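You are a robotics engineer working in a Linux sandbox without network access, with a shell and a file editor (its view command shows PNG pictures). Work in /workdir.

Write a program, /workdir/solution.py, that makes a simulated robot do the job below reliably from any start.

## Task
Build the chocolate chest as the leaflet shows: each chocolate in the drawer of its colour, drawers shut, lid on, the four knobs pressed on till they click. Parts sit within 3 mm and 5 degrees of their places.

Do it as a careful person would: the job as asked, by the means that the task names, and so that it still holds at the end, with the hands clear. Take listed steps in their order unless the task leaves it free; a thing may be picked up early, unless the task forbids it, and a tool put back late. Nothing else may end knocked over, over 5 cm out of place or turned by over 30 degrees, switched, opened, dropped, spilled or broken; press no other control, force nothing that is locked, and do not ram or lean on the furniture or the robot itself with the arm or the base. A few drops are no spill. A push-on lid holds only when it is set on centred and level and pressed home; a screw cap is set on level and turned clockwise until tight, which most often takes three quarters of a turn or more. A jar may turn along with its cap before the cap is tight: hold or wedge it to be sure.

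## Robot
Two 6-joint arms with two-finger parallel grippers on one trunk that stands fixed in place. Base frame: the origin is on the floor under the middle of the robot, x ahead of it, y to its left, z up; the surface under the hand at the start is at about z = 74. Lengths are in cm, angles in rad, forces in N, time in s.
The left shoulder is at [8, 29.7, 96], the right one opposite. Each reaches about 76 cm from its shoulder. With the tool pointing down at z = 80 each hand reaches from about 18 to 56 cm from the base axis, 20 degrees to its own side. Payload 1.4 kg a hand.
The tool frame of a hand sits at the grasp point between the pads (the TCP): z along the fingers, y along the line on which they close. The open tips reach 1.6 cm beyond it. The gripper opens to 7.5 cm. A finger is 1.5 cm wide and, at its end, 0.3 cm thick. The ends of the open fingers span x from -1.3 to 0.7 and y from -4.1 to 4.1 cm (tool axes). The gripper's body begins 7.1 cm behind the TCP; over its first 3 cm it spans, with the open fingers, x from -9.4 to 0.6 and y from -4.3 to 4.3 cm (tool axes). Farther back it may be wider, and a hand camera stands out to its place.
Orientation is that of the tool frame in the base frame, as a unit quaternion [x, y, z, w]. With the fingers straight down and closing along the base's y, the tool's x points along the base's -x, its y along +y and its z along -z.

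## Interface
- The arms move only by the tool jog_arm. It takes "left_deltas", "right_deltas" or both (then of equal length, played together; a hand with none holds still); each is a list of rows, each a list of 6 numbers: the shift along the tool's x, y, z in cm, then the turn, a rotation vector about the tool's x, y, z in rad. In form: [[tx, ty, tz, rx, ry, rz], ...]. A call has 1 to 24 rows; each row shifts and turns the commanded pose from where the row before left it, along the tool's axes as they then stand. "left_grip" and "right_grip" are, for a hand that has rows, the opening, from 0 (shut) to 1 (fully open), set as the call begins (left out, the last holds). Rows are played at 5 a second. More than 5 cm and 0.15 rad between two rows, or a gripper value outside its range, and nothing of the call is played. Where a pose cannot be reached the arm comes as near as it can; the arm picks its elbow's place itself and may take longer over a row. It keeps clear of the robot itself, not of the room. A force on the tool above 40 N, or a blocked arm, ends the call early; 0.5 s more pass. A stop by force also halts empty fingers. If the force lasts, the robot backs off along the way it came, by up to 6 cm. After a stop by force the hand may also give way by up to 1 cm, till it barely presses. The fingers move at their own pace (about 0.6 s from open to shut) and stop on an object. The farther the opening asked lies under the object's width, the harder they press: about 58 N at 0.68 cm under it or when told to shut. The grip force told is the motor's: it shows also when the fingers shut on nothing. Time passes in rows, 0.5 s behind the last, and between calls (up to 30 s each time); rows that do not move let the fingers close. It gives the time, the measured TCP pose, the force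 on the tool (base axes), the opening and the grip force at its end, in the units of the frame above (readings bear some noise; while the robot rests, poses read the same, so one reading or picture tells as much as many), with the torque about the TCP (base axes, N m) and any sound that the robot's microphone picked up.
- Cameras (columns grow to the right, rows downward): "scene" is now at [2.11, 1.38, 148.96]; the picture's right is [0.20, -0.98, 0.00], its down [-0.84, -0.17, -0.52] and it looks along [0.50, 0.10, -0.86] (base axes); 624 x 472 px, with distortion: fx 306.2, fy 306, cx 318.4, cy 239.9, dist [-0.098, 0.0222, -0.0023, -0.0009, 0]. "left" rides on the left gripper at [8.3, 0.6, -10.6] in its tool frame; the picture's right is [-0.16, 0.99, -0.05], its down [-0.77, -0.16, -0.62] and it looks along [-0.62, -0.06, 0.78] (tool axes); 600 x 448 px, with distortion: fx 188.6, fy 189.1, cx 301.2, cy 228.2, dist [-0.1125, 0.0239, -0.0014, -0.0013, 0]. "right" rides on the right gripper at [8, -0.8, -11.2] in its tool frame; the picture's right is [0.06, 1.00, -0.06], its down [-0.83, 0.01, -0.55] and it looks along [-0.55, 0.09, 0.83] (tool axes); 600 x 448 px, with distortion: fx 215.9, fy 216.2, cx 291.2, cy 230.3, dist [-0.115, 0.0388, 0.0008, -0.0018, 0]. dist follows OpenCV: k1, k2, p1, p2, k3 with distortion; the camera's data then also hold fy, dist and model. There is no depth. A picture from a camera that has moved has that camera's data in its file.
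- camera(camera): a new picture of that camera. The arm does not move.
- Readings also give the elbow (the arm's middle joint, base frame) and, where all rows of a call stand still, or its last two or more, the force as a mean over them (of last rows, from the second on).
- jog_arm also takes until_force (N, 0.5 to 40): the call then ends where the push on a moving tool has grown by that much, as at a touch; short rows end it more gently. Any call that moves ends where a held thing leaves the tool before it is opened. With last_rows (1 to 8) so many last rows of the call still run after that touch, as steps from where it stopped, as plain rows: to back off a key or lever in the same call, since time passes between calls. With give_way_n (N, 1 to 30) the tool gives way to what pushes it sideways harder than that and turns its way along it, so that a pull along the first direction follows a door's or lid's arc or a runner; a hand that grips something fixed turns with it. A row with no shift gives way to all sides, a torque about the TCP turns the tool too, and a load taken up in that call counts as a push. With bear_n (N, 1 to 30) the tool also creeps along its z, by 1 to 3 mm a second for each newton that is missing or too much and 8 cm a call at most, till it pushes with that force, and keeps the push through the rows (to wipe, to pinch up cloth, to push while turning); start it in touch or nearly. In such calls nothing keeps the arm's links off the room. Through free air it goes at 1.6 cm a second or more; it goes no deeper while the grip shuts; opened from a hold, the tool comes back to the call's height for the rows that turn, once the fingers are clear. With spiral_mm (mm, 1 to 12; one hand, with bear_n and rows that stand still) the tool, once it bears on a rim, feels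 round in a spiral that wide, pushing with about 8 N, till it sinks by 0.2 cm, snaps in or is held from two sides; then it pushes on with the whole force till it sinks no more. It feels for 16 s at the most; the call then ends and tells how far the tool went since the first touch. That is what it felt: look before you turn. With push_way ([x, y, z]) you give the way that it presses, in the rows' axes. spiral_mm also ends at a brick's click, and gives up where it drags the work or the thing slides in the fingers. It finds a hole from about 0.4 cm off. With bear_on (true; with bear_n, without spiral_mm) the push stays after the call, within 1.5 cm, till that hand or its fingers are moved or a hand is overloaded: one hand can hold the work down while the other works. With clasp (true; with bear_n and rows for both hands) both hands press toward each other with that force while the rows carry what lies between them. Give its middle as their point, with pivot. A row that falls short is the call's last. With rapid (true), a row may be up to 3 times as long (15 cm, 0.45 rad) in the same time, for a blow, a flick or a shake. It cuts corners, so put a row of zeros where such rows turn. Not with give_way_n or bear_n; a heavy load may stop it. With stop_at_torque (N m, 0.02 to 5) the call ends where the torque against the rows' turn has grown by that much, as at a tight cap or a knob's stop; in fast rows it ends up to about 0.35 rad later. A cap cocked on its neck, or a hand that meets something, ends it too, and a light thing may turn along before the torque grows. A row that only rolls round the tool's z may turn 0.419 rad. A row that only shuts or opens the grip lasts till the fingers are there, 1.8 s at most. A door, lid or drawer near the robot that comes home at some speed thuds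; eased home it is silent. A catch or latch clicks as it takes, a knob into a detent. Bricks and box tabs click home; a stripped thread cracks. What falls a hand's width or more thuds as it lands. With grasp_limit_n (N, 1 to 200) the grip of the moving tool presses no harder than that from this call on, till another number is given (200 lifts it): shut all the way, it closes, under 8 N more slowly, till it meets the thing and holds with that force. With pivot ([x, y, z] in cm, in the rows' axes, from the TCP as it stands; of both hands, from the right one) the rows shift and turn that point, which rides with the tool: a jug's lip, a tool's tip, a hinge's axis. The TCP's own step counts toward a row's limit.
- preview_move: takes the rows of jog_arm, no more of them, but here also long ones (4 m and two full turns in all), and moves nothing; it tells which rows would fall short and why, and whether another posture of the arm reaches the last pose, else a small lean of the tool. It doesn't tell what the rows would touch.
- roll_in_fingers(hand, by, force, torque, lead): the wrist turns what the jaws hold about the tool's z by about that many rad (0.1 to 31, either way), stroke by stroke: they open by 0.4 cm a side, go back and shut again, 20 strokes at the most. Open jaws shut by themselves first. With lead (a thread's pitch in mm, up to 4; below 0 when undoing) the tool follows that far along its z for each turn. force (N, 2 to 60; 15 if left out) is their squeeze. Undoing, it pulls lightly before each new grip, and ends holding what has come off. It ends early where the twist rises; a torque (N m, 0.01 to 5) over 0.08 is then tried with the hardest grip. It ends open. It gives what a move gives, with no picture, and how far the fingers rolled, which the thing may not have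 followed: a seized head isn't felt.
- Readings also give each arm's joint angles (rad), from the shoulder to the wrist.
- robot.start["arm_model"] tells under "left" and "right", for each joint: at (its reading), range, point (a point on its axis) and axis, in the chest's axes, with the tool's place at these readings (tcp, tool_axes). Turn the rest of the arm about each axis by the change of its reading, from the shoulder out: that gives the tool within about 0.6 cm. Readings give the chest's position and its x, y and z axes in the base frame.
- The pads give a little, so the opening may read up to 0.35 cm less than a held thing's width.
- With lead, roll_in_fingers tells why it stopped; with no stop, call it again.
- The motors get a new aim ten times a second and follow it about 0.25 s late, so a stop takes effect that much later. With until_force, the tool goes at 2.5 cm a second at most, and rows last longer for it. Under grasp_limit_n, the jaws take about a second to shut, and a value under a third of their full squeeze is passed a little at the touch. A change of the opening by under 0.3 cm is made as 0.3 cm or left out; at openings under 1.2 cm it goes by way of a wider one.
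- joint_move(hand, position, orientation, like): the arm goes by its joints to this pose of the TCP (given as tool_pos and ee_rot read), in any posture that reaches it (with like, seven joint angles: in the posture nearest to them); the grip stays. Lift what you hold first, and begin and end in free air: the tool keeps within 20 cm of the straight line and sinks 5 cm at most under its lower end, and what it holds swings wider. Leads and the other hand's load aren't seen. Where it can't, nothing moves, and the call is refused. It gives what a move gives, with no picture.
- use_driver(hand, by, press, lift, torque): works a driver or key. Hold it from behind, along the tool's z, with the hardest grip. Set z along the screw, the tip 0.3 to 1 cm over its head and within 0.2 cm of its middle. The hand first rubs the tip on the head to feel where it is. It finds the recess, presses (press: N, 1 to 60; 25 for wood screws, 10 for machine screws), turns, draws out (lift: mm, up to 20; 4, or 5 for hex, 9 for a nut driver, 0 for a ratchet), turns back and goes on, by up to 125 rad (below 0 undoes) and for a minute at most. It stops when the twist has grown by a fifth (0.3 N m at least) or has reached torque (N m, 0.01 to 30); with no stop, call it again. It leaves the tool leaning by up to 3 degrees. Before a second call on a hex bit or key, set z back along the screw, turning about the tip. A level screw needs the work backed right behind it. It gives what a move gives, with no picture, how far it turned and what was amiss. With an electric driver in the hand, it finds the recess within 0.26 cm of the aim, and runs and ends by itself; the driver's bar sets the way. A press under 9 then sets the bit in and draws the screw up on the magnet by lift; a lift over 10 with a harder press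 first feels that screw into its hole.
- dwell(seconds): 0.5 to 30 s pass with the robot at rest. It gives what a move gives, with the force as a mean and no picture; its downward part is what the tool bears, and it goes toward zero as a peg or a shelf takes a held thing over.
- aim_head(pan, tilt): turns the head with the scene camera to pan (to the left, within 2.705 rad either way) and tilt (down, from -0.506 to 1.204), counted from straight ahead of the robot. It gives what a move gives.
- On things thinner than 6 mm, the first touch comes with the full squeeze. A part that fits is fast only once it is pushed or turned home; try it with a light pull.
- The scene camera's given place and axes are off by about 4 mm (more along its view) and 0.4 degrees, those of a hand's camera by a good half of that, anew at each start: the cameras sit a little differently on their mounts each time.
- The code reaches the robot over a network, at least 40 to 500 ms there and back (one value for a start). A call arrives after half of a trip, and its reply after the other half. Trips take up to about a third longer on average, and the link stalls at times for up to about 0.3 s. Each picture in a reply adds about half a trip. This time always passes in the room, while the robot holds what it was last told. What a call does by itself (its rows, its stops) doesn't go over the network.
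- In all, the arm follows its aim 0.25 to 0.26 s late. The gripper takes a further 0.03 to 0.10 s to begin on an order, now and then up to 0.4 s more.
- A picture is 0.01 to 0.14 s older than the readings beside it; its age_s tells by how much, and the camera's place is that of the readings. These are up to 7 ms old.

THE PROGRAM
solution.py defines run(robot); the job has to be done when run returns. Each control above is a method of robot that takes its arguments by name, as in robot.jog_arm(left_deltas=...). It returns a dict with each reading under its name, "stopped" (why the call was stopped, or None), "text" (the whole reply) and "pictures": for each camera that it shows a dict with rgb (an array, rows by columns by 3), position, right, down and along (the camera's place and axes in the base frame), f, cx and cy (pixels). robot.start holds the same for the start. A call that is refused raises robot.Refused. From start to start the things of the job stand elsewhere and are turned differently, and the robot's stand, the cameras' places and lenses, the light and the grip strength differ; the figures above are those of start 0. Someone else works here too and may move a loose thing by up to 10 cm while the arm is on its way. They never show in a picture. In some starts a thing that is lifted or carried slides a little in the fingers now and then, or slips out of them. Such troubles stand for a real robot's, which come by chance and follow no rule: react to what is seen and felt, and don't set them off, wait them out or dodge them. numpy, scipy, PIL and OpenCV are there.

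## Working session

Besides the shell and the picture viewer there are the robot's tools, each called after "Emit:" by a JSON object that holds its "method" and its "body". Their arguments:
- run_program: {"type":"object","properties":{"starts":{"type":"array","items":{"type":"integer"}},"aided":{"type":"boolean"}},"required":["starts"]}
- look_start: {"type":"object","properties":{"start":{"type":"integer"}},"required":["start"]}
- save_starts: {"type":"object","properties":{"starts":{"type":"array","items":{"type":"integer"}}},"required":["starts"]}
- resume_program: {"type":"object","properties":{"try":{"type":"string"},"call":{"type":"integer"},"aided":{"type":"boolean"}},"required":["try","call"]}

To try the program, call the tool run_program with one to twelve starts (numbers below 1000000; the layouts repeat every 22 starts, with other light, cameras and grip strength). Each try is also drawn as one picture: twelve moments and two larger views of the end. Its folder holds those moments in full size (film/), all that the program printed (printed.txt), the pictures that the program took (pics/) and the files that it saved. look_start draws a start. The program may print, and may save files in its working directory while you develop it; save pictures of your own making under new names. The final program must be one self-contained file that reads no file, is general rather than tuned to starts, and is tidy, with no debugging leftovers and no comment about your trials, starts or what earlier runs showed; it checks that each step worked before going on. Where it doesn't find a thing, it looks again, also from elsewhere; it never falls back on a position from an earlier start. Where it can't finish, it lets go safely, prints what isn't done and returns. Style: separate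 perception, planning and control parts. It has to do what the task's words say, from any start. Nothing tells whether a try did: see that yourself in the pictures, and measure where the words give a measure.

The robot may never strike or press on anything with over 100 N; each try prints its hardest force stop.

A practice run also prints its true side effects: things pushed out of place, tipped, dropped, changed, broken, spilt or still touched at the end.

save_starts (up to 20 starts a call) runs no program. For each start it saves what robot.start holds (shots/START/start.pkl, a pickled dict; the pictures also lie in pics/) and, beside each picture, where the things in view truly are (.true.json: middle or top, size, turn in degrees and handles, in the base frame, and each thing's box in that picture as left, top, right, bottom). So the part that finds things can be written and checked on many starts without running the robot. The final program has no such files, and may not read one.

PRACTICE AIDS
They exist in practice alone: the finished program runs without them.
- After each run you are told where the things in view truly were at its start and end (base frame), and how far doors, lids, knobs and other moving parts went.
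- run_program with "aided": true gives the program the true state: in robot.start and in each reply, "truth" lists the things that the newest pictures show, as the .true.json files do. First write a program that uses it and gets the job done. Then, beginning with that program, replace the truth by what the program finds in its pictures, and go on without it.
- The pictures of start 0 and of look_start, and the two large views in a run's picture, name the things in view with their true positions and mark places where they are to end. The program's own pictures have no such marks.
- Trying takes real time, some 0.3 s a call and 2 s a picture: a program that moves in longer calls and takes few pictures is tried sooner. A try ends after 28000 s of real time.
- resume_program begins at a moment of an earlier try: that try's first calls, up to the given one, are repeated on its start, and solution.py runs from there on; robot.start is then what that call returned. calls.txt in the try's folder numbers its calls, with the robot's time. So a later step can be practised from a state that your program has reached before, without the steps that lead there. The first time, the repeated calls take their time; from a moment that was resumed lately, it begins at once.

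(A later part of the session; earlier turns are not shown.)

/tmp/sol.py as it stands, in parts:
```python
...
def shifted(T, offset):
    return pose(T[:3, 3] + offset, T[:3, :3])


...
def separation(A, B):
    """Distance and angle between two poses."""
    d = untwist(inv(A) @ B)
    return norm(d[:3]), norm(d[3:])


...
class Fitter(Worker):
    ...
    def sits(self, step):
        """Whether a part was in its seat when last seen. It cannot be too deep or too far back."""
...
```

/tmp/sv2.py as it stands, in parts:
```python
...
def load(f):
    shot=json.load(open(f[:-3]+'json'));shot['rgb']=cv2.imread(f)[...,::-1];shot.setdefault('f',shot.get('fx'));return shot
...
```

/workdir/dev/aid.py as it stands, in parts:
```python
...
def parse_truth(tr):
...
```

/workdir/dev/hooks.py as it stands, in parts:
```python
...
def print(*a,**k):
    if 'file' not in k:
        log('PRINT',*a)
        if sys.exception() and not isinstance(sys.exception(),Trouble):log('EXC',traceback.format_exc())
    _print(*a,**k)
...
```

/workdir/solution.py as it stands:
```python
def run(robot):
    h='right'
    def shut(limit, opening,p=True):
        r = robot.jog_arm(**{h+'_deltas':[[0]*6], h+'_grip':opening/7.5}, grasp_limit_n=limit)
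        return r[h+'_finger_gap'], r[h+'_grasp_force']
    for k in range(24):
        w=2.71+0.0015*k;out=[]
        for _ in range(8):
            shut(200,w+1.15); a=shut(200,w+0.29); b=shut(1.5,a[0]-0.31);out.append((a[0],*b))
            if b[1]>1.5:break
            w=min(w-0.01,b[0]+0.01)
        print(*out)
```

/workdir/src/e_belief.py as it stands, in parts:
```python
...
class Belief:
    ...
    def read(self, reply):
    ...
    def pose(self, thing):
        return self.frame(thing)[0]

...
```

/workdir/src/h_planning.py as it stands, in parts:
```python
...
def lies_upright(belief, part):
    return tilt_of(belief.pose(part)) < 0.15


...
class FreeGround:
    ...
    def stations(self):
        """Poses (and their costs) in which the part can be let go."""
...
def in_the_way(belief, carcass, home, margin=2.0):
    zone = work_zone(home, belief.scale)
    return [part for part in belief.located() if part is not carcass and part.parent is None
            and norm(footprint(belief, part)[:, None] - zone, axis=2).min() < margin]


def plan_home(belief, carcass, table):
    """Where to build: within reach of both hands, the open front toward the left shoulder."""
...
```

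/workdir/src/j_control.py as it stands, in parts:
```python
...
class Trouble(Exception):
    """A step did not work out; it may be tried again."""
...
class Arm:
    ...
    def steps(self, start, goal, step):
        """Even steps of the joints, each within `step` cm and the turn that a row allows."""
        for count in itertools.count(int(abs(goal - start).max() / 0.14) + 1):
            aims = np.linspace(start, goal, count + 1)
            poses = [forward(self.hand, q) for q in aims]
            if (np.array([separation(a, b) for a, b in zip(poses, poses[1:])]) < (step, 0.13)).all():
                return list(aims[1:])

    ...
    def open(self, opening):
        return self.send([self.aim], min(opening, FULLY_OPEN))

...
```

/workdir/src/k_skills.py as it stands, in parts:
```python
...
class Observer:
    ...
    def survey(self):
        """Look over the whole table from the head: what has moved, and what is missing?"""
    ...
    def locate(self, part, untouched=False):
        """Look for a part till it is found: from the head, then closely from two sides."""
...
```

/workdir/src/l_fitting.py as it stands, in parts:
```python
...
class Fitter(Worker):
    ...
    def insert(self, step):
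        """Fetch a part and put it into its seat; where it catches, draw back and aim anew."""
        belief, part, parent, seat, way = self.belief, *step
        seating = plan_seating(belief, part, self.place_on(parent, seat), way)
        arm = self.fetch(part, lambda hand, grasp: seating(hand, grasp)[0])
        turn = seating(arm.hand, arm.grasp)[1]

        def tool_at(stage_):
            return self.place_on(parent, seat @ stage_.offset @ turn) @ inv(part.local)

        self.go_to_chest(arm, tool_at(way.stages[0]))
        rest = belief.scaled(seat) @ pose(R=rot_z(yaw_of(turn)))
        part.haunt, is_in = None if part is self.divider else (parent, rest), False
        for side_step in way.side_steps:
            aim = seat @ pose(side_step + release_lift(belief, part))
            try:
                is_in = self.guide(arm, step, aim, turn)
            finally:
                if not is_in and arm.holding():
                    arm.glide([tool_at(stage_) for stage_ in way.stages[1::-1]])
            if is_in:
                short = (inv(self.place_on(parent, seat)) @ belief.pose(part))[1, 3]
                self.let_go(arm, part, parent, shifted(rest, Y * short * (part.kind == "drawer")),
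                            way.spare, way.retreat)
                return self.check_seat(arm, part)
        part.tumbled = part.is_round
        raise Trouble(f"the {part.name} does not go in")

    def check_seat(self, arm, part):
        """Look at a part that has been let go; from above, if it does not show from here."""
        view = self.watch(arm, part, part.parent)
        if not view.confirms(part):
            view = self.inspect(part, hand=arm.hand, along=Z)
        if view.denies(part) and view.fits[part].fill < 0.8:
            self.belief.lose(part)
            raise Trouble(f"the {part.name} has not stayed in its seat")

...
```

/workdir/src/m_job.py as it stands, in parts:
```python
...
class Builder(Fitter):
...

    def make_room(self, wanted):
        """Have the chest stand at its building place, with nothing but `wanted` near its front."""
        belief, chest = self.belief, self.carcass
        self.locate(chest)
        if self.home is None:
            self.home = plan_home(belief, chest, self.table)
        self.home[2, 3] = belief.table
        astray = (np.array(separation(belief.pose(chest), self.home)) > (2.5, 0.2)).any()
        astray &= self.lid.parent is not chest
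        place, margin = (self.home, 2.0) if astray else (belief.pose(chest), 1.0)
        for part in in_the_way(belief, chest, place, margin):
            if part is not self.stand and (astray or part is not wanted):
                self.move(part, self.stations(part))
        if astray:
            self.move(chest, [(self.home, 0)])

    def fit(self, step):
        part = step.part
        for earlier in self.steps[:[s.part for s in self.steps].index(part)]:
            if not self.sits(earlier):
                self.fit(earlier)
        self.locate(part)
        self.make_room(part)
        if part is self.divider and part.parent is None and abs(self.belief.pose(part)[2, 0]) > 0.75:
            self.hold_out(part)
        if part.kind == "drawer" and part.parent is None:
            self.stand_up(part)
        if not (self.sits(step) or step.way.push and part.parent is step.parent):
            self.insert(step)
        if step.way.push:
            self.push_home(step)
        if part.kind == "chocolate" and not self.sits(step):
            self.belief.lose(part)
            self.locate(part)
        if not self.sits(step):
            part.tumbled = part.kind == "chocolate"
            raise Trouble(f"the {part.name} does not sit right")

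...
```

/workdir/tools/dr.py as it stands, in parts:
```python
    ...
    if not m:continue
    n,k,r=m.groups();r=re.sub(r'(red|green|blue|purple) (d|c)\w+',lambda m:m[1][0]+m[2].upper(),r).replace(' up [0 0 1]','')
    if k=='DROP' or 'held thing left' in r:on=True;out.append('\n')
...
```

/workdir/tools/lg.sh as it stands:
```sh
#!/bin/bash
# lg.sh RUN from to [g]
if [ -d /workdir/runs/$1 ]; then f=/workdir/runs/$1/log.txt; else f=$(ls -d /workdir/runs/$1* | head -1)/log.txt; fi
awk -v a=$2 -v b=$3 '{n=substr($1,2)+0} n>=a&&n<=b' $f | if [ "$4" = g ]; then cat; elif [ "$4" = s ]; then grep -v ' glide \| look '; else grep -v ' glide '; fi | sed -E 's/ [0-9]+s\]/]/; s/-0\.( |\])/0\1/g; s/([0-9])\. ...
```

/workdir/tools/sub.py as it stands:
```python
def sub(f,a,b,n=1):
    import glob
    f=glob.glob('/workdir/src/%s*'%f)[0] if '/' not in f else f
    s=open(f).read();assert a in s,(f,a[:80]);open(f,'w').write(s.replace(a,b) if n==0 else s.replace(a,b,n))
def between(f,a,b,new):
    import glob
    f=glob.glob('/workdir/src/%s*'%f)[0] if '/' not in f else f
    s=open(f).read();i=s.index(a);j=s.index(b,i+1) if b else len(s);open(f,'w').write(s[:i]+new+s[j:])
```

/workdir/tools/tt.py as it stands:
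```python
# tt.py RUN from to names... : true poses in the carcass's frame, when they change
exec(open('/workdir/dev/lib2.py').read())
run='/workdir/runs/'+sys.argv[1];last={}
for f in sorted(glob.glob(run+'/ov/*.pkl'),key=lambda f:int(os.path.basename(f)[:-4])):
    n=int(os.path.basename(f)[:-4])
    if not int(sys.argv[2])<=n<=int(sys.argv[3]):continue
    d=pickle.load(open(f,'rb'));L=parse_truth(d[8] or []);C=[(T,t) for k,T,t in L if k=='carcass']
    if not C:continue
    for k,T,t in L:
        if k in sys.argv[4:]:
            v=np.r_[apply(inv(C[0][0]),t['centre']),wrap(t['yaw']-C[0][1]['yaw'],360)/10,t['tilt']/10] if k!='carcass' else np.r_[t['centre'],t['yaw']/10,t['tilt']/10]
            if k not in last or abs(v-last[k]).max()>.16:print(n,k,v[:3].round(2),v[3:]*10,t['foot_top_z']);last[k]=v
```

```bash
cd /workdir && tools/lg.sh 099_start1074 165 260 g
```

```text
[168] look l [0.5 0.2 0.9 0 -0.1 -0.1] 3 | stand 1 0.92 0.93 1.00 [0.2 -0.1 0 0 0 -0.1]
[170] look l [-0.2 -0.1 0.3 0 -0.1 0] 2 | stand 1 0.94 0.93 1.00 [0 -0.1 0 0 0 -0.1]
[171] glide l True left [8.4 5.3 3.1 -0.8 1.1 0.2] aim-q [11 29 6 -22 -4 -9] way [1 1 1 -1 0 -1] dq [-2 -9 -12 -8 14 -15] q2 -0.18
[172] glide l True left [6.2 -1 2.9 0.4 0.7 -0.5] aim-q [5 -23 5 -14 9 -12] way [0 -1 0 -1 1 -1] dq [-1 -6 -11 19 13 -9] q2 -0.18
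[173] glide l nudge left [4.9 1.3 3.1 -0.2 0.3 -0.5] aim-q [4 19 3 8 8 3] way [0 1 0 1 1 1] dq [-2 -7 -11 10 3 -14] q2 -0.18
[174] glide l nudge left [3.2 0.3 3.2 0 0.2 -0.6] aim-q [2 13 7 -2 11 7] way [0 1 0 0 1 1] dq [-3 -7 -7 11 3 -12] q2 -0.19
[175] glide l nudge left [-0.8 1 -0.1 0.1 0.2 -0.4] aim-q [2 21 0 8 -3 5] way [0 1 0 1 0 1] dq [-5 6 -11 6 5 -3] q2 -0.18
[176] gap 0.32 of 0.29 6.7
[177] glide l True left [0.8 0.7 0.1 -0.1 0.1 -0.2] aim-q [5 -20 -10 11 -5 7] way [0 -1 -1 1 0 1] dq [-2 2 -3 -1 1 -6] q2 -0.21
[178] look l [0 0.1 0.4 0 0 0] 2 | divider unseen
[183] look l [-0.9 0.2 0.4 0 0 0.1] 4 | carcass 1 0.95 0.97 0.94 [-0.5 -0.6 0.1 0 0.1 0] | divider unseen
[184] look l [-0.1 0 0 0 0 0] 4 | divider unseen | carcass 1 0.96 0.96 0.94 [0 0 0 0.1 0 0]
[187] look r [-0.7 -0.1 -0.3 0.2 -0.2 -0.1] 7 | divider 1 0.92 0.96 0.88 [0 3.5 -0.3 -0.3 0 0] | carcass 1 0.95 0.96 0.40 [0 0 0 0.1 0 -0.1]
[190] glide l True left [2.9 2.4 -0.1 -0.4 0 -0.3] aim-q [-6 21 -15 -2 -5 7] way [-1 1 -1 0 0 1] dq [-2 7 -17 10 -4 -2] q2 -0.17
[191] glide l nudge left [3.3 0.6 0.7 0.5 -0.1 -0.3] aim-q [-1 0 -5 5 8 -1] way [0 0 0 1 1 0] dq [-6 7 -22 15 10 0] q2 -0.16
[192] glide l nudge left [-2.4 -0.5 -1.6 0.5 -0.8 -0.7] aim-q [3 0 -1 -9 -3 10] way [0 0 -1 0 0 1] dq [-5 7 -6 11 12 -11] q2 -0.18
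[193] glide l nudge left [2.6 -0.3 2.8 0.6 0.2 0.6] aim-q [4 13 2 6 -5 5] way [0 1 0 1 0 1] dq [-4 -5 -7 7 11 12] q2 -0.18
[194] look l [1.5 0.4 -0.1 -0.1 0.3 -0.1] 4 | divider unseen | carcass 1 0.96 0.94 0.96 [0 0 -0.1 0 0 0]
[195] glide l nudge left [2.9 1 2.2 0.7 -0.1 -0.3] aim-q [0 16 -7 2 10 7] way [0 1 0 0 1 1] dq [-10 0 -15 14 15 1] q2 -0.17
[196] glide l nudge left [1.1 0.4 2 0.7 -0.6 -1.1] aim-q [3 13 -2 5 -3 5] way [0 1 0 0 0 1] dq [-9 3 -20 24 17 -13] q2 -0.16
[197] glide l nudge left [1.5 0.4 -0.1 0.8 -0.1 -0.8] aim-q [2 -4 -4 1 -3 7] way [0 0 -1 1 0 1] dq [-9 4 -8 4 18 -8] q2 -0.17
[198] glide l nudge left [-0.3 0.6 -0.4 0.8 -0.5 -0.7] aim-q [2 -4 4 4 -3 6] way [0 0 0 1 0 1] dq [-10 5 -8 9 19 -6] q2 -0.17
[199] look l [-0.5 0.1 0.2 0 0 0] 4 | divider unseen | carcass 1 0.96 0.95 0.98 [0 0 0 0 0 0]
[200] glide l nudge left [-0.5 0.5 -0.4 0.8 -0.5 0.3] aim-q [3 -4 4 -8 -6 7] way [0 0 0 0 0 1] dq [-8 5 -8 9 17 10] q2 -0.17
[201] glide l nudge left [-0.8 1 0 0.8 -0.6 0.7] aim-q [2 -5 3 -4 -3 10] way [0 0 0 0 0 1] dq [-8 5 -9 12 19 17] q2 -0.17
[202] glide l nudge left [-0.3 1.2 0 0.9 -0.5 0.5] aim-q [1 -5 4 6 -2 11] way [0 0 0 1 0 1] dq [-10 5 -9 11 21 15] q2 -0.17
[203] glide l nudge left [-0.7 1.8 0 0.7 -0.6 -0.2] aim-q [2 -5 4 -5 7 13] way [0 0 0 0 1 1] dq [-11 5 -8 12 17 4] q2 -0.17
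[204] look l [-0.5 0.3 0 0 0 0] 4 | divider unseen | carcass 1 0.95 0.94 0.97 [0 0 0 0 0 0]
[205] glide l nudge left [0.1 0.1 -0.4 0.9 -0.4 -0.9] aim-q [3 -4 3 6 -2 6] way [0 0 0 1 0 1] dq [-10 5 -8 8 20 -9] q2 -0.17
[206] glide l nudge left [0.1 0.7 -0.4 0.9 -0.4 -0.1] aim-q [3 -5 4 -7 -4 8] way [0 0 0 0 0 1] dq [-10 5 -8 8 21 4] q2 -0.17
[207] look l [0.2 0 0 0 0.1 0] 4 | divider unseen | carcass 1 0.95 0.94 0.97 [0 0 0 0 0 0]
[207] STEER divider [-0.3 4.1] True [-0.2 0 0.6] [-0.7 -0.1 0.1] F [-1 0 0]
[208] glide l True left [-0.5 0.3 0.3 0.9 -0.5 -0.5] aim-q [3 17 6 -9 -5 6] way [0 1 1 -1 0 1] dq [-10 1 -6 10 21 -3] q2 -0.13
[209] look l [0.1 -0.2 0.1 0 0 0] 4 | divider unseen | carcass 1 0.96 0.93 0.96 [0 0 0 0 0 0]
[209] STEER divider [-0.3 2.9] True [0.3 0.8 0.2] [0 0.8 -0.3] F [0 0 1]
[210] glide l True left [-0.6 -0.3 -3.8 0.5 -0.4 -0.8] aim-q [3 -9 2 -17 -5 1] way [0 -1 1 -1 0 1] dq [-7 15 -11 2 13 -10] q2 -0.01
[211] look l [0 0 -0.1 0 0.1 0] 4 | divider unseen | carcass 1 0.94 0.94 0.94 [0 0 0 0 0 0]
[211] STEER divider [0.2 1.5] True [0.5 -1.9 3.7] [0.9 -1.9 3.2] F [-1 1 -1]
[212] glide l True left [1.6 0.5 -2.8 0.6 0.5 -0.2] aim-q [2 19 13 -35 -5 -9] way [0 1 1 -1 0 -1] dq [-7 5 0 -16 12 2] q2 0.02
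[213] look l [0.1 -0.8 -0.3 0.1 -0.1 0.1] 4 | divider unseen | carcass 1 0.90 0.92 0.88 [0 -0.1 0 0 0 0]
[213] STEER divider [0.35 0.05] True [0.1 -3.8 -0.1] [-0.3 -3.8 0.5] F [-1 0 1]
[215] glide l True left [-2 0.1 -1.1 -0.7 -0.1 0.1] aim-q [3 -19 3 9 4 -1] way [0 -1 0 1 1 0] dq [2 2 5 -4 -15 -3] q2 0.02
[216] look l [0.5 0.2 -0.2 0 0.2 0] 5 | divider 1 0.98 0.96 0.90 [0.2 0 0.2 0 -0.1 -0.4] | carcass 1 0.98 0.92 0.94 [0 0 0 0 0 0]
[216] INSERTED divider [0.2 0 0.2 0 -0.1 -0.4]
[221] glide l True left [-3.4 0.1 -0.1 -0.4 -0.6 0.8] aim-q [3 14 2 -5 -4 -9] way [0 1 0 -1 0 -1] dq [3 1 1 8 -7 10] q2 0.40
[222] glide l nudge left [0.5 -0.3 -0.9 -0.3 0.2 0.8] aim-q [2 -2 1 7 -5 6] way [0 0 0 1 0 1] dq [2 3 -1 -5 -7 10] q2 0.40
[223] glide l True left [3.7 -1.7 -1 0.6 -0.1 -0.1] aim-q [2 18 -17 -2 -10 7] way [0 1 -1 0 -1 1] dq [-3 8 -21 13 11 -1] q2 0.35
[224] glide l True left [0.8 0.5 -1.3 -0.5 -0.1 -0.1] aim-q [0 -13 -15 14 10 1] way [0 -1 -1 1 1 0] dq [0 8 -9 5 -11 -3] q2 0.36
[229] look l [-0.1 0.5 0.4 -0.1 0.2 0] 6 | divider 1 0.84 0.99 0.82 [0.3 0 0.4 0.3 0.2 -0.2] | carcass 1 0.79 0.88 0.83 [0.1 0 0 0 0 0]
[229] SHUT divider [0.3 0 0.4 0.3 0.2 -0.2]
[229] TRUE divider [-0.5 -4.1 8.7] 12
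[230] CHECKPOINT 0
[234] SURVEY missing [] wall [0.05 -1 0 71.25] off []
[234] PRINT Setback: there is no way to grasp the knob.
[235] SURVEY missing ['knob'] wall [0.05 -1 0 71.25] off []
[236] SURVEY missing ['knob'] wall [0.05 -1 0 71.25] off []
[236] LOOKAT [42 5 76]
[239] look l [0.3 -0.1 -0.3 -0.1 0 0] 5
[239] FIND knob True 1.84 [41.9 4.9 0] 0 up [0 0 1] 001:2.22 010:1.96 00-1:1.91 1s true (0.7, 157.0, 0)
[239] LOOKAT [42 5 75]
[244] look l [0.3 0.3 0 -0.1 0 0.1] 3 | knob 1 0.83 1.00 0.87 [-0.1 0.2 0 0 0 0.5]
[244] FIND knob True 1.71 [41.9 4.9 0] 1 up [0 0 1] 010:1.95 001:1.93 00-1:1.65 1s true (0.7, 157.0, 0)
[248] RELAX left [10 82 30 272 82 -98]
[250] PRINT Setback: the left hand does not get to its place.
[252] STOP stopped in row 2 (left hand): the held thing left the tool; the commanded pose is now the measured one
[258] SURVEY missing [] wall [0.05 -1 0 71.25] off ['carcass 2.0 16', 'divider 1.9 26']
[258] PICK knob left round [0 0 1.65] 35 0 at [43.9 7.2 0] -1 up [0 0 1]
```

```bash
cd /workdir && cat tools/ov.py | head -40; python3 tools/ov.py 099_start1074 2 500 2 216 229; python3 tools/tt.py 099_start1074 205 260 'gold divider' 'chest carcass'
```

```text
# ov.py RUN zoom size cols calls...   -> /tmp/ov.png
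exec(open('/workdir/dev/lib2.py').read())
run=sorted(glob.glob('/workdir/runs/%s*'%sys.argv[1]),key=len)[0];zoom=float(sys.argv[2]);size=int(sys.argv[3]);cols=int(sys.argv[4])
ims=[]
js={f:json.load(open(f)) for f in sorted(glob.glob(run+'/pics/*.json'))}
for c in sys.argv[5:]:
    raw=c.endswith('r');c=int(c.rstrip('r'))
    d=pickle.load(open(run+'/ov/%03d.pkl'%c,'rb'));cam,gain,told,mat,gap,items=d[:6]
    cands=[f for f in js if cam in os.path.basename(f) and norm(np.array(js[f]['position'])-told[:3,3])<0.05]
    if len(d)>6:f=min(cands,key=lambda f:abs(int(cv2.imread(f[:-4]+'png').sum(dtype='i8'))-d[6]))
    else:f=min(cands,key=lambda f:abs(int(os.path.basename(f)[:3])-c*1.2))
    shot=dict(js[f]);shot['rgb']=cv2.imread(f[:-4]+'png')[...,::-1];shot.setdefault('f',shot.get('fx'))
    L=Lens(shot);L.gain=gain;img=L.develop(shot['rgb'])
    v=cv2.resize(np.clip(img[...,::-1],0,255).astype('u1'),None,fx=zoom,fy=zoom,interpolation=cv2.INTER_CUBIC)
    placed=[(gripper_shape(round(max(gap,0)*50)/50) if isinstance(k,str) else shape_of(*k),T,s) for k,T,s,*_ in items]
    cen=L.centre;best=1e9
    if placed:
        st=Stage(L,placed,mat)
        for i,(k,T,s,good,fitted,foc) in enumerate(items):
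            o=st.outline(i,5/zoom+1)
            if foc and placed[i][0].radius<best:best=placed[i][0].radius;cen=L.project(apply(T,placed[i][0].middle))
            col=(255,255,0) if good else (0,0,255) if fitted else (0,255,255)
            if not raw:
              for u in o.pixels:
                u=np.round((u+.5)*zoom-.5).astype(int);v[u[1]:u[1]+1+(zoom>2),u[0]:u[0]+1+(zoom>2)]=col
    if size:
        x0,y0=(np.clip(cen-size/2,0,np.array(L.size)-size)*zoom).astype(int);v=v[y0:y0+int(size*zoom),x0:x0+int(size*zoom)]
    v=np.ascontiguousarray(v[::-1,::-1] if cam!='scene' else v);cv2.putText(v,'%d %s'%(c,os.path.basename(f)[:-5]),(3,14),0,0.5,(0,255,255),1);ims.append(v)
grid(ims,cols,'/tmp/ov.png')
```

View /tmp/ov.png

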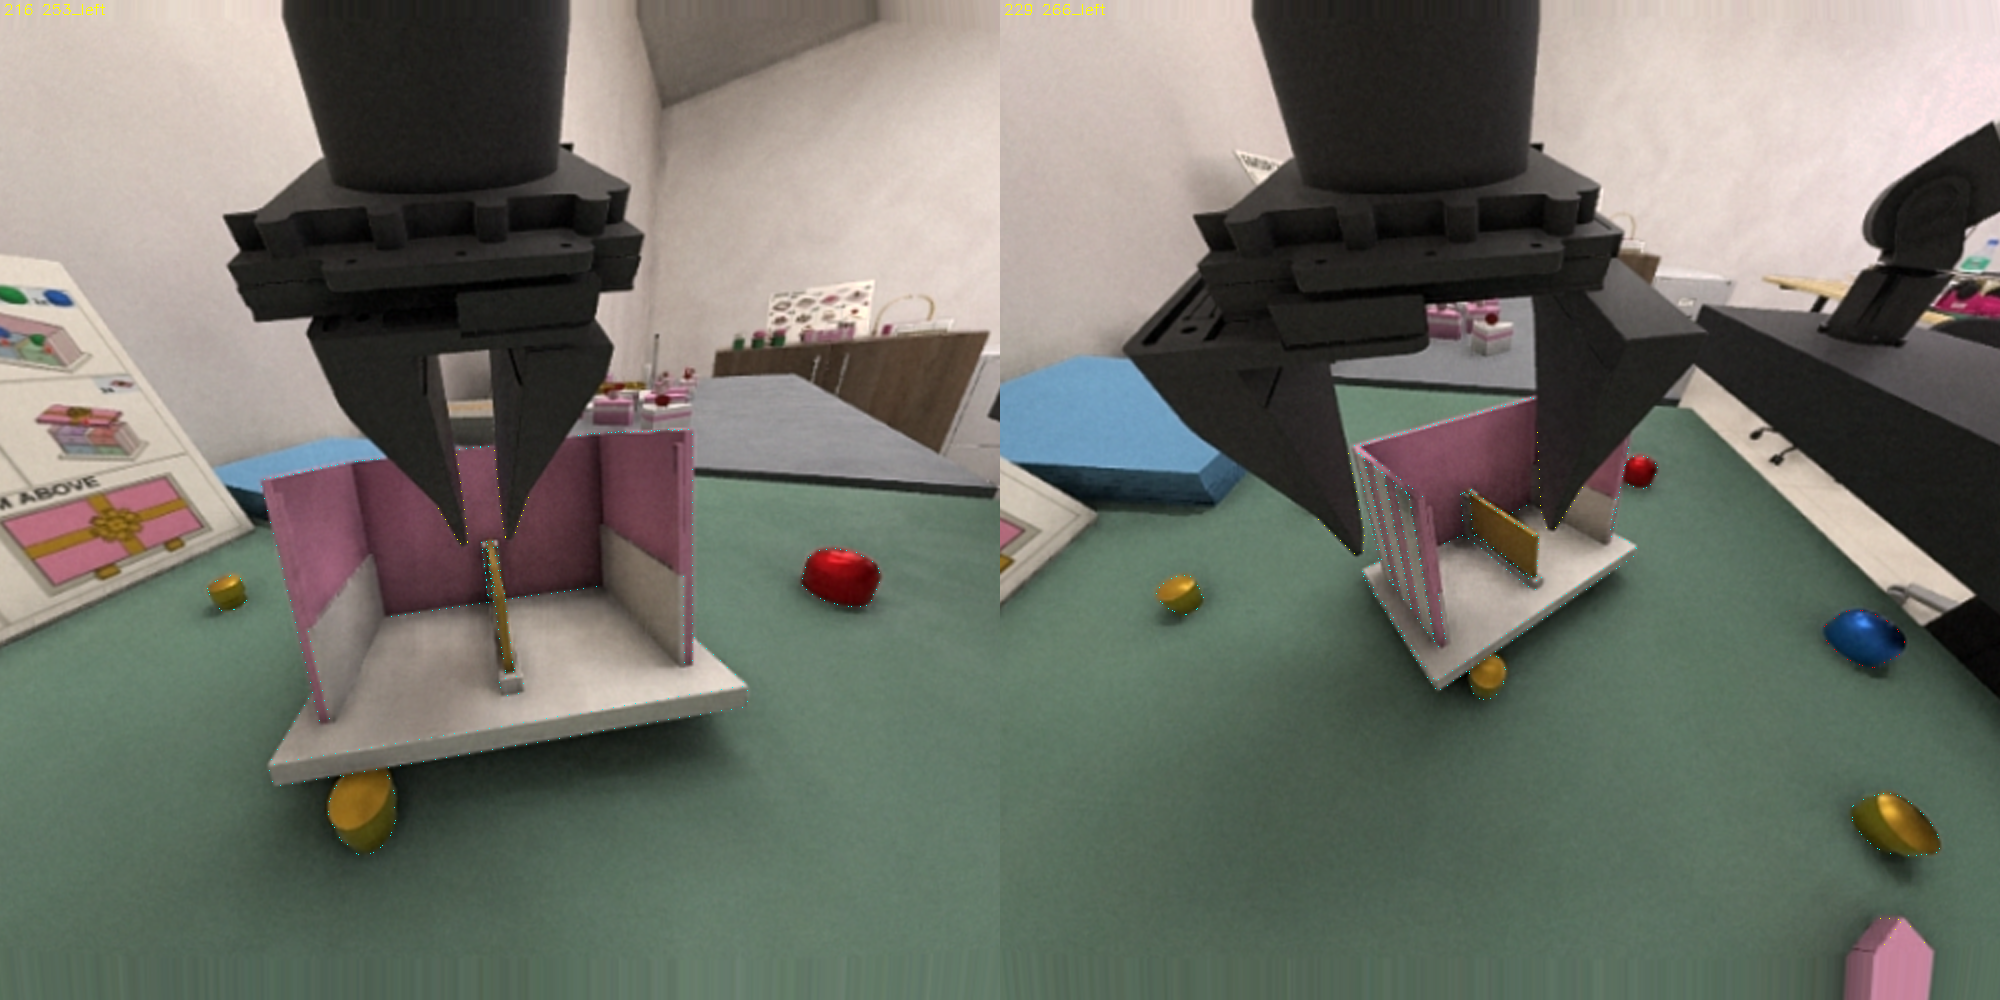

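```bash
cd /workdir && tools/lg.sh 099_start1074 0 164 | cut -c1-170; sed -n '/^def work_zone/,/^def plan_view/p' src/h_planning.py
```

```text
[6] LEAFLET [('bgpr', 0.69), ('gbpr', 0.33)]
[8] SURVEY missing [] wall [0.05 -1 0 71.25] off []
[11] look l [2.2 -3.2 0 0.3 0.9 -0.6] 5
[14] look l [-0.1 -1 -0.3 0.5 0.1 0.1] 6
[17] look l [-1 -0.4 -1.8 -0.7 0.2 0] 5
[20] look l [0.4 -0.3 -0.6 0 -0.2 0] 4
[23] look l [0.1 -0.1 -0.3 0.1 0 0] 4
[28] look r [-4.6 -5 1.5 3.9 1.3 -0.6] 7
[31] look r [-0.4 1.8 -1.2 0.3 -0.2 0] 4
[34] look r [-0.1 -0.5 0.3 0.4 0.1 -0.3] 4
[37] look r [0.3 -0.3 -1.2 0.2 -0.1 0.1] 7
[40] look r [1.1 -1.2 -1.2 0 -0.1 0.1] 4
[40] 1.05 74.46
[41] CHECKPOINT -1
[45] SURVEY missing [] wall [0.05 -1 0 71.25] off []
[45] PICK lid right round [0 0 2.15] 30 0 at [52.2 -0.3 0] 78 up [0 0 1]
[49] look r [0.1 -0.1 0 0 0 0.1] 7 | lid 1 0.98 0.93 1.00 [0 0 0 0 0 0]
[51] look r [0.1 0.1 0.1 0 0 0] 7 | lid 1 0.95 0.91 1.00 [0.1 0 0 0 0 0]
[53] gap 3.66 of 3.77 16.7
[55] look r [-0.1 -0.2 -0.2 0.1 0 0] 6 | lid 1 0.93 0.96 0.98 [0.3 -0.1 -0.2 0.2 -0.2 0.2]
[55] SETDOWN lid [26 20] 120 [0 0 1]
[60] look r [1.4 -0.4 -1.5 0.1 0 -0.3] 6 | lid 1 0.94 0.94 0.97 [0 0 -0.1 -0.1 0.1 0]
[66] look r [4.6 0.2 -0.4 0 0 -0.1] 6 | lid 1 0.93 0.94 1.00 [-6 -6.6 0 0 0 -0.3]
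[66] PICK red choc right round [0 0 1.6] 10 0 at [38.7 2.7 0] -1 up [0 0 1]
[69] look r [0.2 0.9 -0.1 -0.2 0 0] 5 | red choc 1 0.99 0.97 1.00 [-0.1 0 0 0 0 -0.5]
[71] look r [-0.4 0.3 0.2 -0.1 -0.1 0] 5 | red choc 1 0.96 1.00 1.00 [0 0 0 0 0 0]
[78] gap 2.82 of 2.85 2.6
[80] look r [0 0.3 0.1 -0.1 -0.1 0.1] 5 | red choc 1 0.78 1.00 0.99 [0.2 0.5 -0.6 -0.2 0.3 0.1]
[80] SETDOWN red choc [28 -16] 0 [0 0 1]
[83] look r [0.1 0.6 0.1 -0.2 0 0] 4 | red choc 1 0.90 1.00 0.99 [0.3 0.3 -0.6 -0.3 0.2 0]
[88] look r [-0.4 1 0.6 0 0.2 -0.1] 4 | red choc 1 0.95 0.99 1.00 [-0.4 -0.4 0 0 0 -0.1]
[88] PICK purple choc right round [0 0 1.6] 42 0 at [31.2 10.1 0] 0 up [0 0 1]
[93] look r [-0.1 -0.8 -0.3 0.1 0 0] 6 | purple choc 1 0.95 1.00 1.00 [0.1 0 0 0 0 -0.2]
[97] look r [-1.3 -0.6 0.2 0.1 -0.3 -0.1] 6 | purple choc 1 0.84 0.99 1.00 [0 0.1 0 0 0 0.1]
[103] gap 2.78 of 2.85 4.1
[105] look r [0.4 -0.5 -0.2 0.1 0 0] 6 | purple choc 1 0.85 0.94 1.00 [0.5 0.6 1.3 0.1 0 0]
[105] SETDOWN purple choc [56 -8] 0 [0 0 1]
[108] look r [0.4 -0.1 0 0.1 0 0.1] 6 | purple choc 1 0.81 0.96 1.00 [0.2 0.2 -0.3 -0.5 0.3 0]
[113] look r [0.3 0.1 1 0 0.2 0] 6 | purple choc 1 0.83 0.96 1.00 [-0.6 -0.7 0 0 0 0]
[116] PICK carcass left wall [6.31 1 7.9] 42 0 at [56 19.8 0] -111 up [0 0 1]
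[119] look l [0.2 -0.2 0.2 0 -0.1 0.1] 4 | carcass 1 0.81 0.97 0.90 [0 0 0 0 0 0]
[123] look l [-0.2 -0.1 0 0 0 0] 3 | carcass 1 0.90 0.96 0.92 [0 0 0 0 0 0]
[126] gap 0.28 of 0.34 59.7
[128] look l [-0.3 -0.4 -0.2 0.1 0 0] 4 | carcass 1 0.92 0.96 0.99 [-0.1 0.1 -0.4 -0.1 0 0.1]
[128] SETDOWN carcass [40 -4] -135 [0 0 1]
[133] look l [-0.5 -0.8 -1.7 0.2 -0.1 0] 2 | carcass 1 0.95 0.98 0.99 [-0.1 0.1 0 0 0 0.1]
[141] look l [1.6 -0.4 0 0.1 0.2 0.1] 2 | carcass 0 0.40 0.77 0.99 [0 0 0 0 0 0]
[145] SURVEY missing ['carcass'] wall [0.05 -1 0 71.25] off []
[145] LOOKAT [47 -5 76]
[148] look r [0.2 0 0 0 -0.1 0.1] 7
[148] FIND carcass False 29s true (2.2, -140.0, 12)
[148] LOOKAT [41 -4 76]
[150] look r [0.5 0.1 -0.1 -0.1 -0.1 0.1] 5
[150] FIND carcass False 30s true (2.2, -140.0, 12)
[150] LOOKAT [76 5 76]
[156] look l [0.3 -0.2 0.2 0 -0.1 0.2] 2
[156] FIND carcass False 12s true (2.2, -140.0, 12)
[156] LOOKAT [75 19 76]
[158] look l [-0.4 0.1 -0.1 0 -0.1 -0.1] 2
[158] FIND carcass False 13s true (2.2, -140.0, 12)
[158] LOOKAT [55 10 76]
[161] look l [-0.1 0.5 0.5 -0.2 0.1 -0.1] 6
[161] FIND carcass True 1.38 [42.3 -3.6 0] -139 up [0 0 1] 001:1.78 23s true (1.2, -140.0, 12)
[161] LOOKAT [42 -4 79]
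[164] look l [0.9 0.5 0.4 0 0.1 0.1] 5 | carcass 0 0.33 0.79 1.00 [0 -0.1 0 0 0 0]
[164] FIND carcass True 1.69 [41.3 -2.3 1] -139 up [0 -0.2 1] askew:2.08 8s true (0.8, -140.0, 12)
[164] PICK divider left faces [0 0 2.7] 42 0 at [48.9 55.7 0.7] 3 up [0 0 1]
def work_zone(home, scale):
    """Points that cover the ground needed under and in front of the chest."""
    spots = np.mgrid[-8.25:8.3:1.5, -13:5.1:1, 0:1].reshape(3, -1).T
    return apply(home, spots * scale)[:, :2]


def footprint(belief, part, T=None):
    return apply(belief.pose(part) if T is None else T, part.shape.skin[::7] * belief.scale)[:, :2]


def in_the_way(belief, carcass, home, margin=2.0):
    zone = work_zone(home, belief.scale)
    return [part for part in belief.located() if part is not carcass and part.parent is None
            and norm(footprint(belief, part)[:, None] - zone, axis=2).min() < margin]


def plan_home(belief, carcass, table):
    """Where to build: within reach of both hands, the open front toward the left shoulder."""
    choices = []
    for reach, bearing in itertools.product((45, 46.5, 48), np.radians(range(-48, -22, 3))):
        spot = ARM_BASE["left"] * (1, 1, 0) + rot_z(bearing)[:, 0] * reach + Z * belief.table
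        home = pose(spot, rot_z(bearing - QUARTER))
        camera_x = apply(home, (3.1, -25, 0))[0]
        cost = (sum(9 if part.kind == "stand" else 1 for part in in_the_way(belief, carcass, home))
                + 0.1 * abs(reach - 45) + 0.3 * max(0, norm((spot - ARM_BASE["right"])[:2]) - 46)
                + 2 * max(0, 20.5 - camera_x)
                + max(0, 3 - inside(table, footprint(belief, carcass, home)).min()))
        choices.append((cost, home))
    return min(choices, key=lambda choice: choice[0])[1]
```

```bash
cd /workdir && cat tools/tt.py; cat > /tmp/kk.py <<'E'
exec(open('/workdir/dev/lib2.py').read())
run=sys.argv[1]
last=None
for f in sorted(glob.glob('/workdir/runs/%s/ov/*.pkl'%run),key=lambda f:int(os.path.basename(f)[:-4])):
    n=int(os.path.basename(f)[:-4])
    if not int(sys.argv[2])<=n<=int(sys.argv[3]):continue
    d=pickle.load(open(f,'rb'))
    s=[tuple(float(x) for x in np.round(t['centre'][:2])) for k,T,t in parse_truth(d[8] or []) if k==sys.argv[4]]
    if s!=last:print(n,d[0],s)
    last=s
E
python3 /tmp/kk.py 099_start1074 0 165 knob | cut -c1-120
```

```text
# tt.py RUN from to names... : true poses in the carcass's frame, when they change
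exec(open('/workdir/dev/lib2.py').read())
run='/workdir/runs/'+sys.argv[1];last={}
for f in sorted(glob.glob(run+'/ov/*.pkl'),key=lambda f:int(os.path.basename(f)[:-4])):
    n=int(os.path.basename(f)[:-4])
    if not int(sys.argv[2])<=n<=int(sys.argv[3]):continue
    d=pickle.load(open(f,'rb'));L=parse_truth(d[8] or []);C=[(T,t) for k,T,t in L if k=='carcass']
    if not C:continue
    for k,T,t in L:
        if k in sys.argv[4:]:
            v=np.r_[apply(inv(C[0][0]),t['centre']),wrap(t['yaw']-C[0][1]['yaw'],360)/10,t['tilt']/10] if k!='carcass' else np.r_[t['centre'],t['yaw']/10,t['tilt']/10]
            if k not in last or abs(v-last[k]).max()>.16:print(n,k,v[:3].round(2),v[3:]*10,t['foot_top_z']);last[k]=v
8 scene [(41.0, 12.0), (25.0, 8.0), (44.0, -18.0), (61.0, 2.0)]
108 right [(41.0, 2.0), (25.0, 8.0), (44.0, -18.0), (61.0, 2.0)]
141 left [(42.0, 2.0), (25.0, 8.0), (44.0, -18.0), (61.0, 2.0)]
145 scene [(42.0, 4.0), (25.0, 8.0), (44.0, -18.0), (61.0, 2.0)]
```

```bash
cd /workdir && grep -n -A12 '^def lies_upright\|^def lies_flat\|^def come_to_rest' src/*.py | cut -d- -f3- | cut -c1-130 | head -60; sed -n '/^class FreeGround/,/^def plan_pick/p' src/h_planning.py; cat runs/0[89]*/printed.txt | grep -i 'setback' | sed -E 's/(red|green|blue|purple) //' | sort | uniq -c | sort -rn
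```

```text
src/g_search.py:14:def come_to_rest(belief, part, T):
    """The pose on the table into which a part settles when it is let go at T."""
    face = max([UPRIGHT, *TIPPED[part.kind], *(R @ rot_z(math.pi) for R in TIPPED[part.kind])],
               key=lambda R: R[2] @ T[2, :3])[2]
    up = T[:3, :3] @ face
    R = rot_exp(unit(np.cross(up, Z)) * math.acos(min(up[2], 1.0))) @ T[:3, :3]
    middle = apply(T, part.shape.middle * belief.scale)
    return shifted(resting(part.shape, R, belief.scale), (*middle[:2], belief.table))


def on_level(view, pixels, height):
    """Where the pixels' rays meet the level `height` above the table."""
    camera = view.camera()[0]

src/h_planning.py:187:def lies_upright(belief, part):
    return tilt_of(belief.pose(part)) < 0.15


src/h_planning.py:191:def lies_flat(belief, part):
    return part.kind == "divider" and abs(belief.pose(part)[2, 0]) > 0.95


def tool_in_part(grasp, scale):
    axes = grasp.lean @ grasp.axes
    return pose(grasp.point * scale - axes @ PAD_POINT, axes)


def settled(grasp):
    return SimpleNamespace(**{**vars(grasp), "lean": np.eye(3), "cost": 0.0})


class FreeGround:
    """The room that the table has for a part, apart from some points that are to stay clear."""

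    def __init__(self, belief, part, table, keep_out):
        self.belief, self.part, self.table = belief, part, table
        others = [footprint(belief, p) for p in belief.located() if p.root() is not part]
        self.crowd = KDTree(np.vstack(others + [belief.clutter, keep_out]))

    def room(self, points):
        return np.min([self.crowd.query(points)[0], inside(self.table, points) - 3,
                       WORK_DEPTH - points[:, 0]], axis=0)

    def spots(self):
        """Places for the part's middle, spread apart, the roomiest first."""
        spots = np.mgrid[24:57:2, -32:57:2].reshape(2, -1).T.astype(float)
        halves = (self.part.shape.high - self.part.shape.low)[:2] * self.belief.scale / 2
        room, chosen = self.room(spots), []
        merit = np.minimum(room - norm(halves), 6) - 0.08 * norm(spots - (36, 12), axis=1)
        if self.part.parent in HANDS:
            merit -= 0.3 * np.maximum(norm(spots - ARM_BASE[self.part.parent][:2], axis=1) - 45, 0)
        for k in np.argsort(-merit):
            if room[k] > halves.min() + 1.2 and all(norm(spots[k] - spot) > 8 for spot in chosen):
                chosen.append(spots[k])
        return chosen[:7]

    def stations(self):
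        """Poses (and their costs) in which the part can be let go."""
        belief, part = self.belief, self.part
        spots, turns, stations = self.spots(), [UPRIGHT], []
        if not lies_upright(belief, part):
            spots = spots[:3]
            turns = [UPRIGHT, rot_x(rad(14)), rot_x(rad(-14))] * (part.kind != "divider")
            turns += ON_THE_SIDE if part.is_round else TIPPED[part.kind]
        for R, spot, yaw in itertools.product(turns, spots, np.arange(12) * math.pi / 6):
            T = pose((*spot, belief.table), rot_z(yaw)) @ resting(part.shape, R, belief.scale)
            room = self.room(footprint(belief, part, T)).min()
            if room > 1.2:
                stations.append((T, 0.3 * max(0, 5 - room) + 0.5 * (R is not UPRIGHT)))
        return stations


def plan_transfer(belief, part, hands, end_cost, stations, avoid=()):
    """The cheapest way to a grasp that `end_cost(hand, grasp)` accepts.

    The part may be set down at `stations` (pose, cost) on the way. Gives the first leg as
    (hand, grasp, station pose or None if that grasp is the last), or None.
    """
    grasps = upright_grasps(part.kind) + turning_grasps(part.kind) * (not lies_upright(belief, part))
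    options = list(itertools.product(hands, grasps))
    tools = np.array([tool_in_part(grasp, belief.scale) for _, grasp in options])
    places = [(belief.pose(part), 0.0)] + list(stations)
    ending = np.array([np.inf if (c := end_cost(hand, settled(grasp))) is None else c
                       for hand, grasp in options])
    costs = np.full((len(places), len(options)), np.inf)
    checked, rooms = set(), {}

    def estimate(place):
        for k, ((hand, grasp), tool) in enumerate(zip(options, places[place][0] @ tools)):
            if tool[2, 2] < -0.45 and (q := posture(belief, hand, tool)) is not None:
                costs[place, k] = grasp.cost + posture_cost(q)

    def check(place, k):
        hand, grasp = options[k]
        if (place, hand) not in rooms:
            rooms[place, hand] = Room(belief, hand, {part: places[place][0]}, part.parent in HANDS)
        cost = grasp_cost(rooms[place, hand], grasp, places[place][0], 0.14 if place else 0.05)
        failures = sum(1 if g is grasp else 0.5 for h, g in avoid
                       if (h, g.width, g.pitch) == (hand, grasp.width, grasp.pitch))
        costs[place, k] = np.inf if cost is None else cost + 1.5 * failures
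        checked.add((place, k))

    def cheapest():
        tolls = np.array([np.inf] + [4 + toll for _, toll in stations])[:, None]
        held, history = [costs[0]], []
        for _ in range(3):
            down = held[-1] + costs + tolls
            up = down.min(axis=1, keepdims=True) + costs
            history.append((down.argmin(axis=1), up.argmin(axis=0)))
            held.append(up.min(axis=0))
        total = np.array(held) + ending
        stops, k = np.unravel_index(total.argmin(), total.shape)
        steps = []
        for brought_by, taken_at in history[:stops][::-1]:
            place = taken_at[k]
            steps[:0] = [(place, brought_by[place]), (place, k)]
            k = brought_by[place]
        return total.min(), [(0, k)] + steps

    for batch in ([0], range(1, len(places))):
        for place in batch:
            estimate(place)
        total, steps = cheapest()
        while total < np.inf and not checked.issuperset(steps):
            for step in set(steps) - checked:
                check(*step)
            total, steps = cheapest()
        if total < 4 + ending.min():
            break
    if total == np.inf:
        return None
    return *options[steps[0][1]], places[steps[1][0]][0] if len(steps) > 1 else None


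def plan_pick(belief, part, *arguments):
     15 Setback: the knob has slipped out.
     11 Setback: the lid does not go in.
      9 Setback: the chocolate is not to be seen.
      7 Setback: the drawer has slipped out.
      7 Setback: the chocolate has slipped out.
      6 Setback: the shelf does not go in.
      6 Setback: the chest has been moved.
      4 too many setbacks in one step
      3 Setback: there is no way to grasp the knob.
      3 Setback: the stand is not to be seen.
      3 Setback: the divider is not to be seen.
      3 Setback: the divider has slipped out.
      3 Setback: the chocolate had fallen into a drawer.
      3 Setback: the chocolate does not sit right.
      2 Setback: the left hand does not get to its place.
      2 Setback: the fingers have missed the divider.
      2 Setback: the carcass has slipped out.
      1 Stopped: too many setbacks in one step. Not done: lid, knob, knob, knob, knob.
      1 Stopped: too many setbacks in one step. Not done: chocolate, lid, knob, knob, knob, knob.
      1 Setback: the shelf has slipped out.
      1 Setback: the lid has slipped out.
      1 Setback: the knob does not go in.
      1 Setback: the hand does not get to the divider.
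      1 Setback: the hand does not get to the chocolate.
      1 Setback: the fingers have missed the knob.
      1 Setback: the divider is not where it was.
      1 Setback: the carcass is not where it was.
```

```bash
cd /workdir && python3 - <<'E'
exec(open('tools/sub.py').read())
between('m','''    def make_room(self, wanted):''','''        if part is self.divider and part.parent is None''','''    def next_move(self, wanted):
        """The part that has to be moved before the building can go on, and its places; or None."""
        belief, chest = self.belief, self.carcass
        self.locate(chest)
        if self.home is None:
            self.home = plan_home(belief, chest, self.table)
        self.home[2, 3] = belief.table
        is_open = self.lid.parent is not chest
        if is_open and not lies_upright(belief, chest):
            return chest, self.stations(chest)
        astray = is_open and (np.array(separation(belief.pose(chest), self.home)) > (2.5, 0.2)).any()
        place, margin = (self.home, 2.0) if astray else (belief.pose(chest), 1.0)
        for part in in_the_way(belief, chest, place, margin):
            if part is not self.stand and (astray or part is not wanted):
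                return part, self.stations(part)
        return (chest, [(self.home, 0)]) if astray else None

    def make_room(self, wanted):
        """Have the chest stand at its building place, with nothing but `wanted` near its front."""
        for _ in self.belief.parts:
            move = self.next_move(wanted)
            if move is None:
                return
            if move[0] is self.carcass:
                self.doubt_seats()
            self.move(*move)
            self.survey()
        raise Trouble("there is no room to build")

    def fit(self, step):
        part = step.part
        self.locate(part)
        self.make_room(part)
        for earlier in self.steps[:[s.part for s in self.steps].index(part)]:
            if not self.sits(earlier):
                self.fit(earlier)
''')
sub('l','''        part.tumbled = part.is_round
        raise Trouble(f"the {part.name} does not go in")
''','''        part.tumbled = part.is_round
        if parent is self.carcass:
            self.doubt_seats()
        raise Trouble(f"the {part.name} does not go in")

    def doubt_seats(self):
        """The drawers and the divider may have slid forward; they are to be pushed home anew."""
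        for part in [*self.drawers.values()] + [self.divider] * (self.shelf.parent is not self.carcass):
            if part.parent is self.carcass:
                part.local = shifted(part.local, -0.3 * Y)
''')
E
cat dev/x3.py dev/x18.py; cat tools/build.sh; grep -n 'def freedom' -A22 src/*.py | cut -d- -f3-
```

```text
def experiment(job,name):
    if name is None:
        job.persist(job.prepare);log(job.belief.scale,job.belief.table);checkpoint(job,'-1')
    try:
        for n,step in list(enumerate(job.steps))[int(name)+1 if name else 0:]:
            job.persist(job.fit,step);checkpoint(job,str(n))
        job.persist(job.check_front);[true_seat(job,s) for s in job.steps];print('DONE')
    except Trouble as t:print(t)
    job.clear_hands()
TRIES=5
def experiment(job,name):
    try:
        for n,step in list(enumerate(job.steps))[int(name)+1:][:1]:
            job.persist(job.fit,step);checkpoint(job,str(n))
    except Trouble as t:print(t)
TRIES=5
#!/bin/sh
cd /workdir; mkdir -p ck
if [ -n "$1" ]; then (echo 'import os;os.environ["OPENBLAS_NUM_THREADS"]="1"'; cat src/*.py dev/aid.py dev/hooks.py dev/$1.py) > solution.py; else cat src/*.py > solution.py; fi
python3 -m py_compile solution.py && wc -l solution.py
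src/f_tracker.py:219:def freedom(part):
    if part.parent in HANDS:
        return ON_PADS + np.array([0, 0.1, 0, 0.1, 0, 0.1]) * (part.kind == "lid")
    if part.parent is None or part.kind == "chocolate":
        return ON_TABLE
    return ON_RUNNERS if part.kind == "drawer" else ANY_WAY


def check_facing(view, drawer):
    """Weigh which end of a drawer shows the gold peg, and turn the model round if need be."""
    placed = view.bodies()
    _, T, scale = placed[drawer]
    lens, stage = view.lens, view.stage(list(placed.values()))
    for sign, end in ((1, T), (-1, T @ HALF_TURN)):
        peg = apply(end, (PEG[:3, 3] - Y * 0.3) * scale)
        face = apply(end, (PEG[:3, 3] + [(x, -0.02, z) for x in (-1.5, 1.5) for z in (-0.5, 0, 0.5)])
                     * scale)
        points = np.vstack([peg, face])
        size = 0.4 * lens.f / peg[2]
        if (-unit(peg) @ -end[:3, 1] < 0.25 or size < 2.2 or not lens.sees(points).all()
                or (stage.cast(lens.project(points))[0] < points[:, 2] - 0.8).any()):
            continue
        spots = lens.project(peg) + np.mgrid[-5:6, -5:6].T * size / 5
```

```bash
cd /workdir && tools/build.sh x18
```

```text
3472 solution.py
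```

Emit:
{"method": "resume_program", "body": {"try": "099_start1074", "call": 230, "aided": true}}

```text
start 1074: the program ran to its end; ended at 747 s after 154 calls; force stops 0; side effects: none; picture: runs/103_start1074/film.png
truly, at the start (base frame, cm): chest carcass middle [56.4, 19.1, 79.3], turned -111.0 degrees; gold divider middle [49.4, 55.2, 77.0], turned 3.0 degrees; white shelf insert middle [31.8, 56.9, 76.6], turned 154.0 degrees; gold bow lid middle [52.2, -0.7, 76.2], turned -102.0 degrees; blue paper drawer middle [30.3, 43.1, 76.3], turned -82.0 degrees; blue foil chocolate middle [19.8, -0.6, 75.8], turned -30.0 degrees; green paper drawer middle [54.6, 44.2, 76.3], turned -118.0 degrees; green foil chocolate middle [41.8, 22.7, 75.8], turned -90.0 degrees; purple paper drawer middle [30.3, 31.1, 76.3], turned 60.0 degrees; purple foil chocolate middle [31.6, 9.5, 75.8], turned -27.0 degrees; red paper drawer middle [54.8, 32.8, 76.3], turned 102.0 degrees; red foil chocolate middle [39.2, 2.1, 75.8], turned 26.0 degrees; gold drawer knob middle [40.7, 12.1, 75.5], turned 164.0 degrees; gold drawer knob middle [25.4, 8.3, 75.5], turned 146.0 degrees; gold drawer knob middle [43.5, -17.7, 75.5], turned 149.0 degrees; gold drawer knob middle [60.7, 1.7, 75.5], turned 66.0 degrees
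truly, at the end (base frame, cm): chest carcass middle [40.1, -4.8, 79.3], turned -135.0 degrees; gold divider middle [40.3, -5.0, 77.3], turned -136.0 degrees; white shelf insert middle [31.8, 56.9, 76.6], turned 154.0 degrees; gold bow lid middle [27.4, 19.3, 76.2], turned -61.0 degrees; blue paper drawer middle [30.3, 43.1, 76.3], turned -82.0 degrees; blue foil chocolate middle [19.8, -0.6, 75.8], turned -30.0 degrees; green paper drawer middle [37.7, -7.0, 77.2], turned -135.0 degrees; purple foil chocolate middle [56.3, -8.7, 75.8], turned -28.0 degrees; red foil chocolate middle [28.6, -16.5, 75.8], turned 28.0 degrees; gold drawer knob middle [25.4, 8.3, 75.5], turned 146.0 degrees; gold drawer knob middle [43.5, -17.7, 75.5], turned 149.0 degrees; gold drawer knob middle [60.7, 1.7, 75.5], turned 66.0 degrees
cpu 25 calls 384
```

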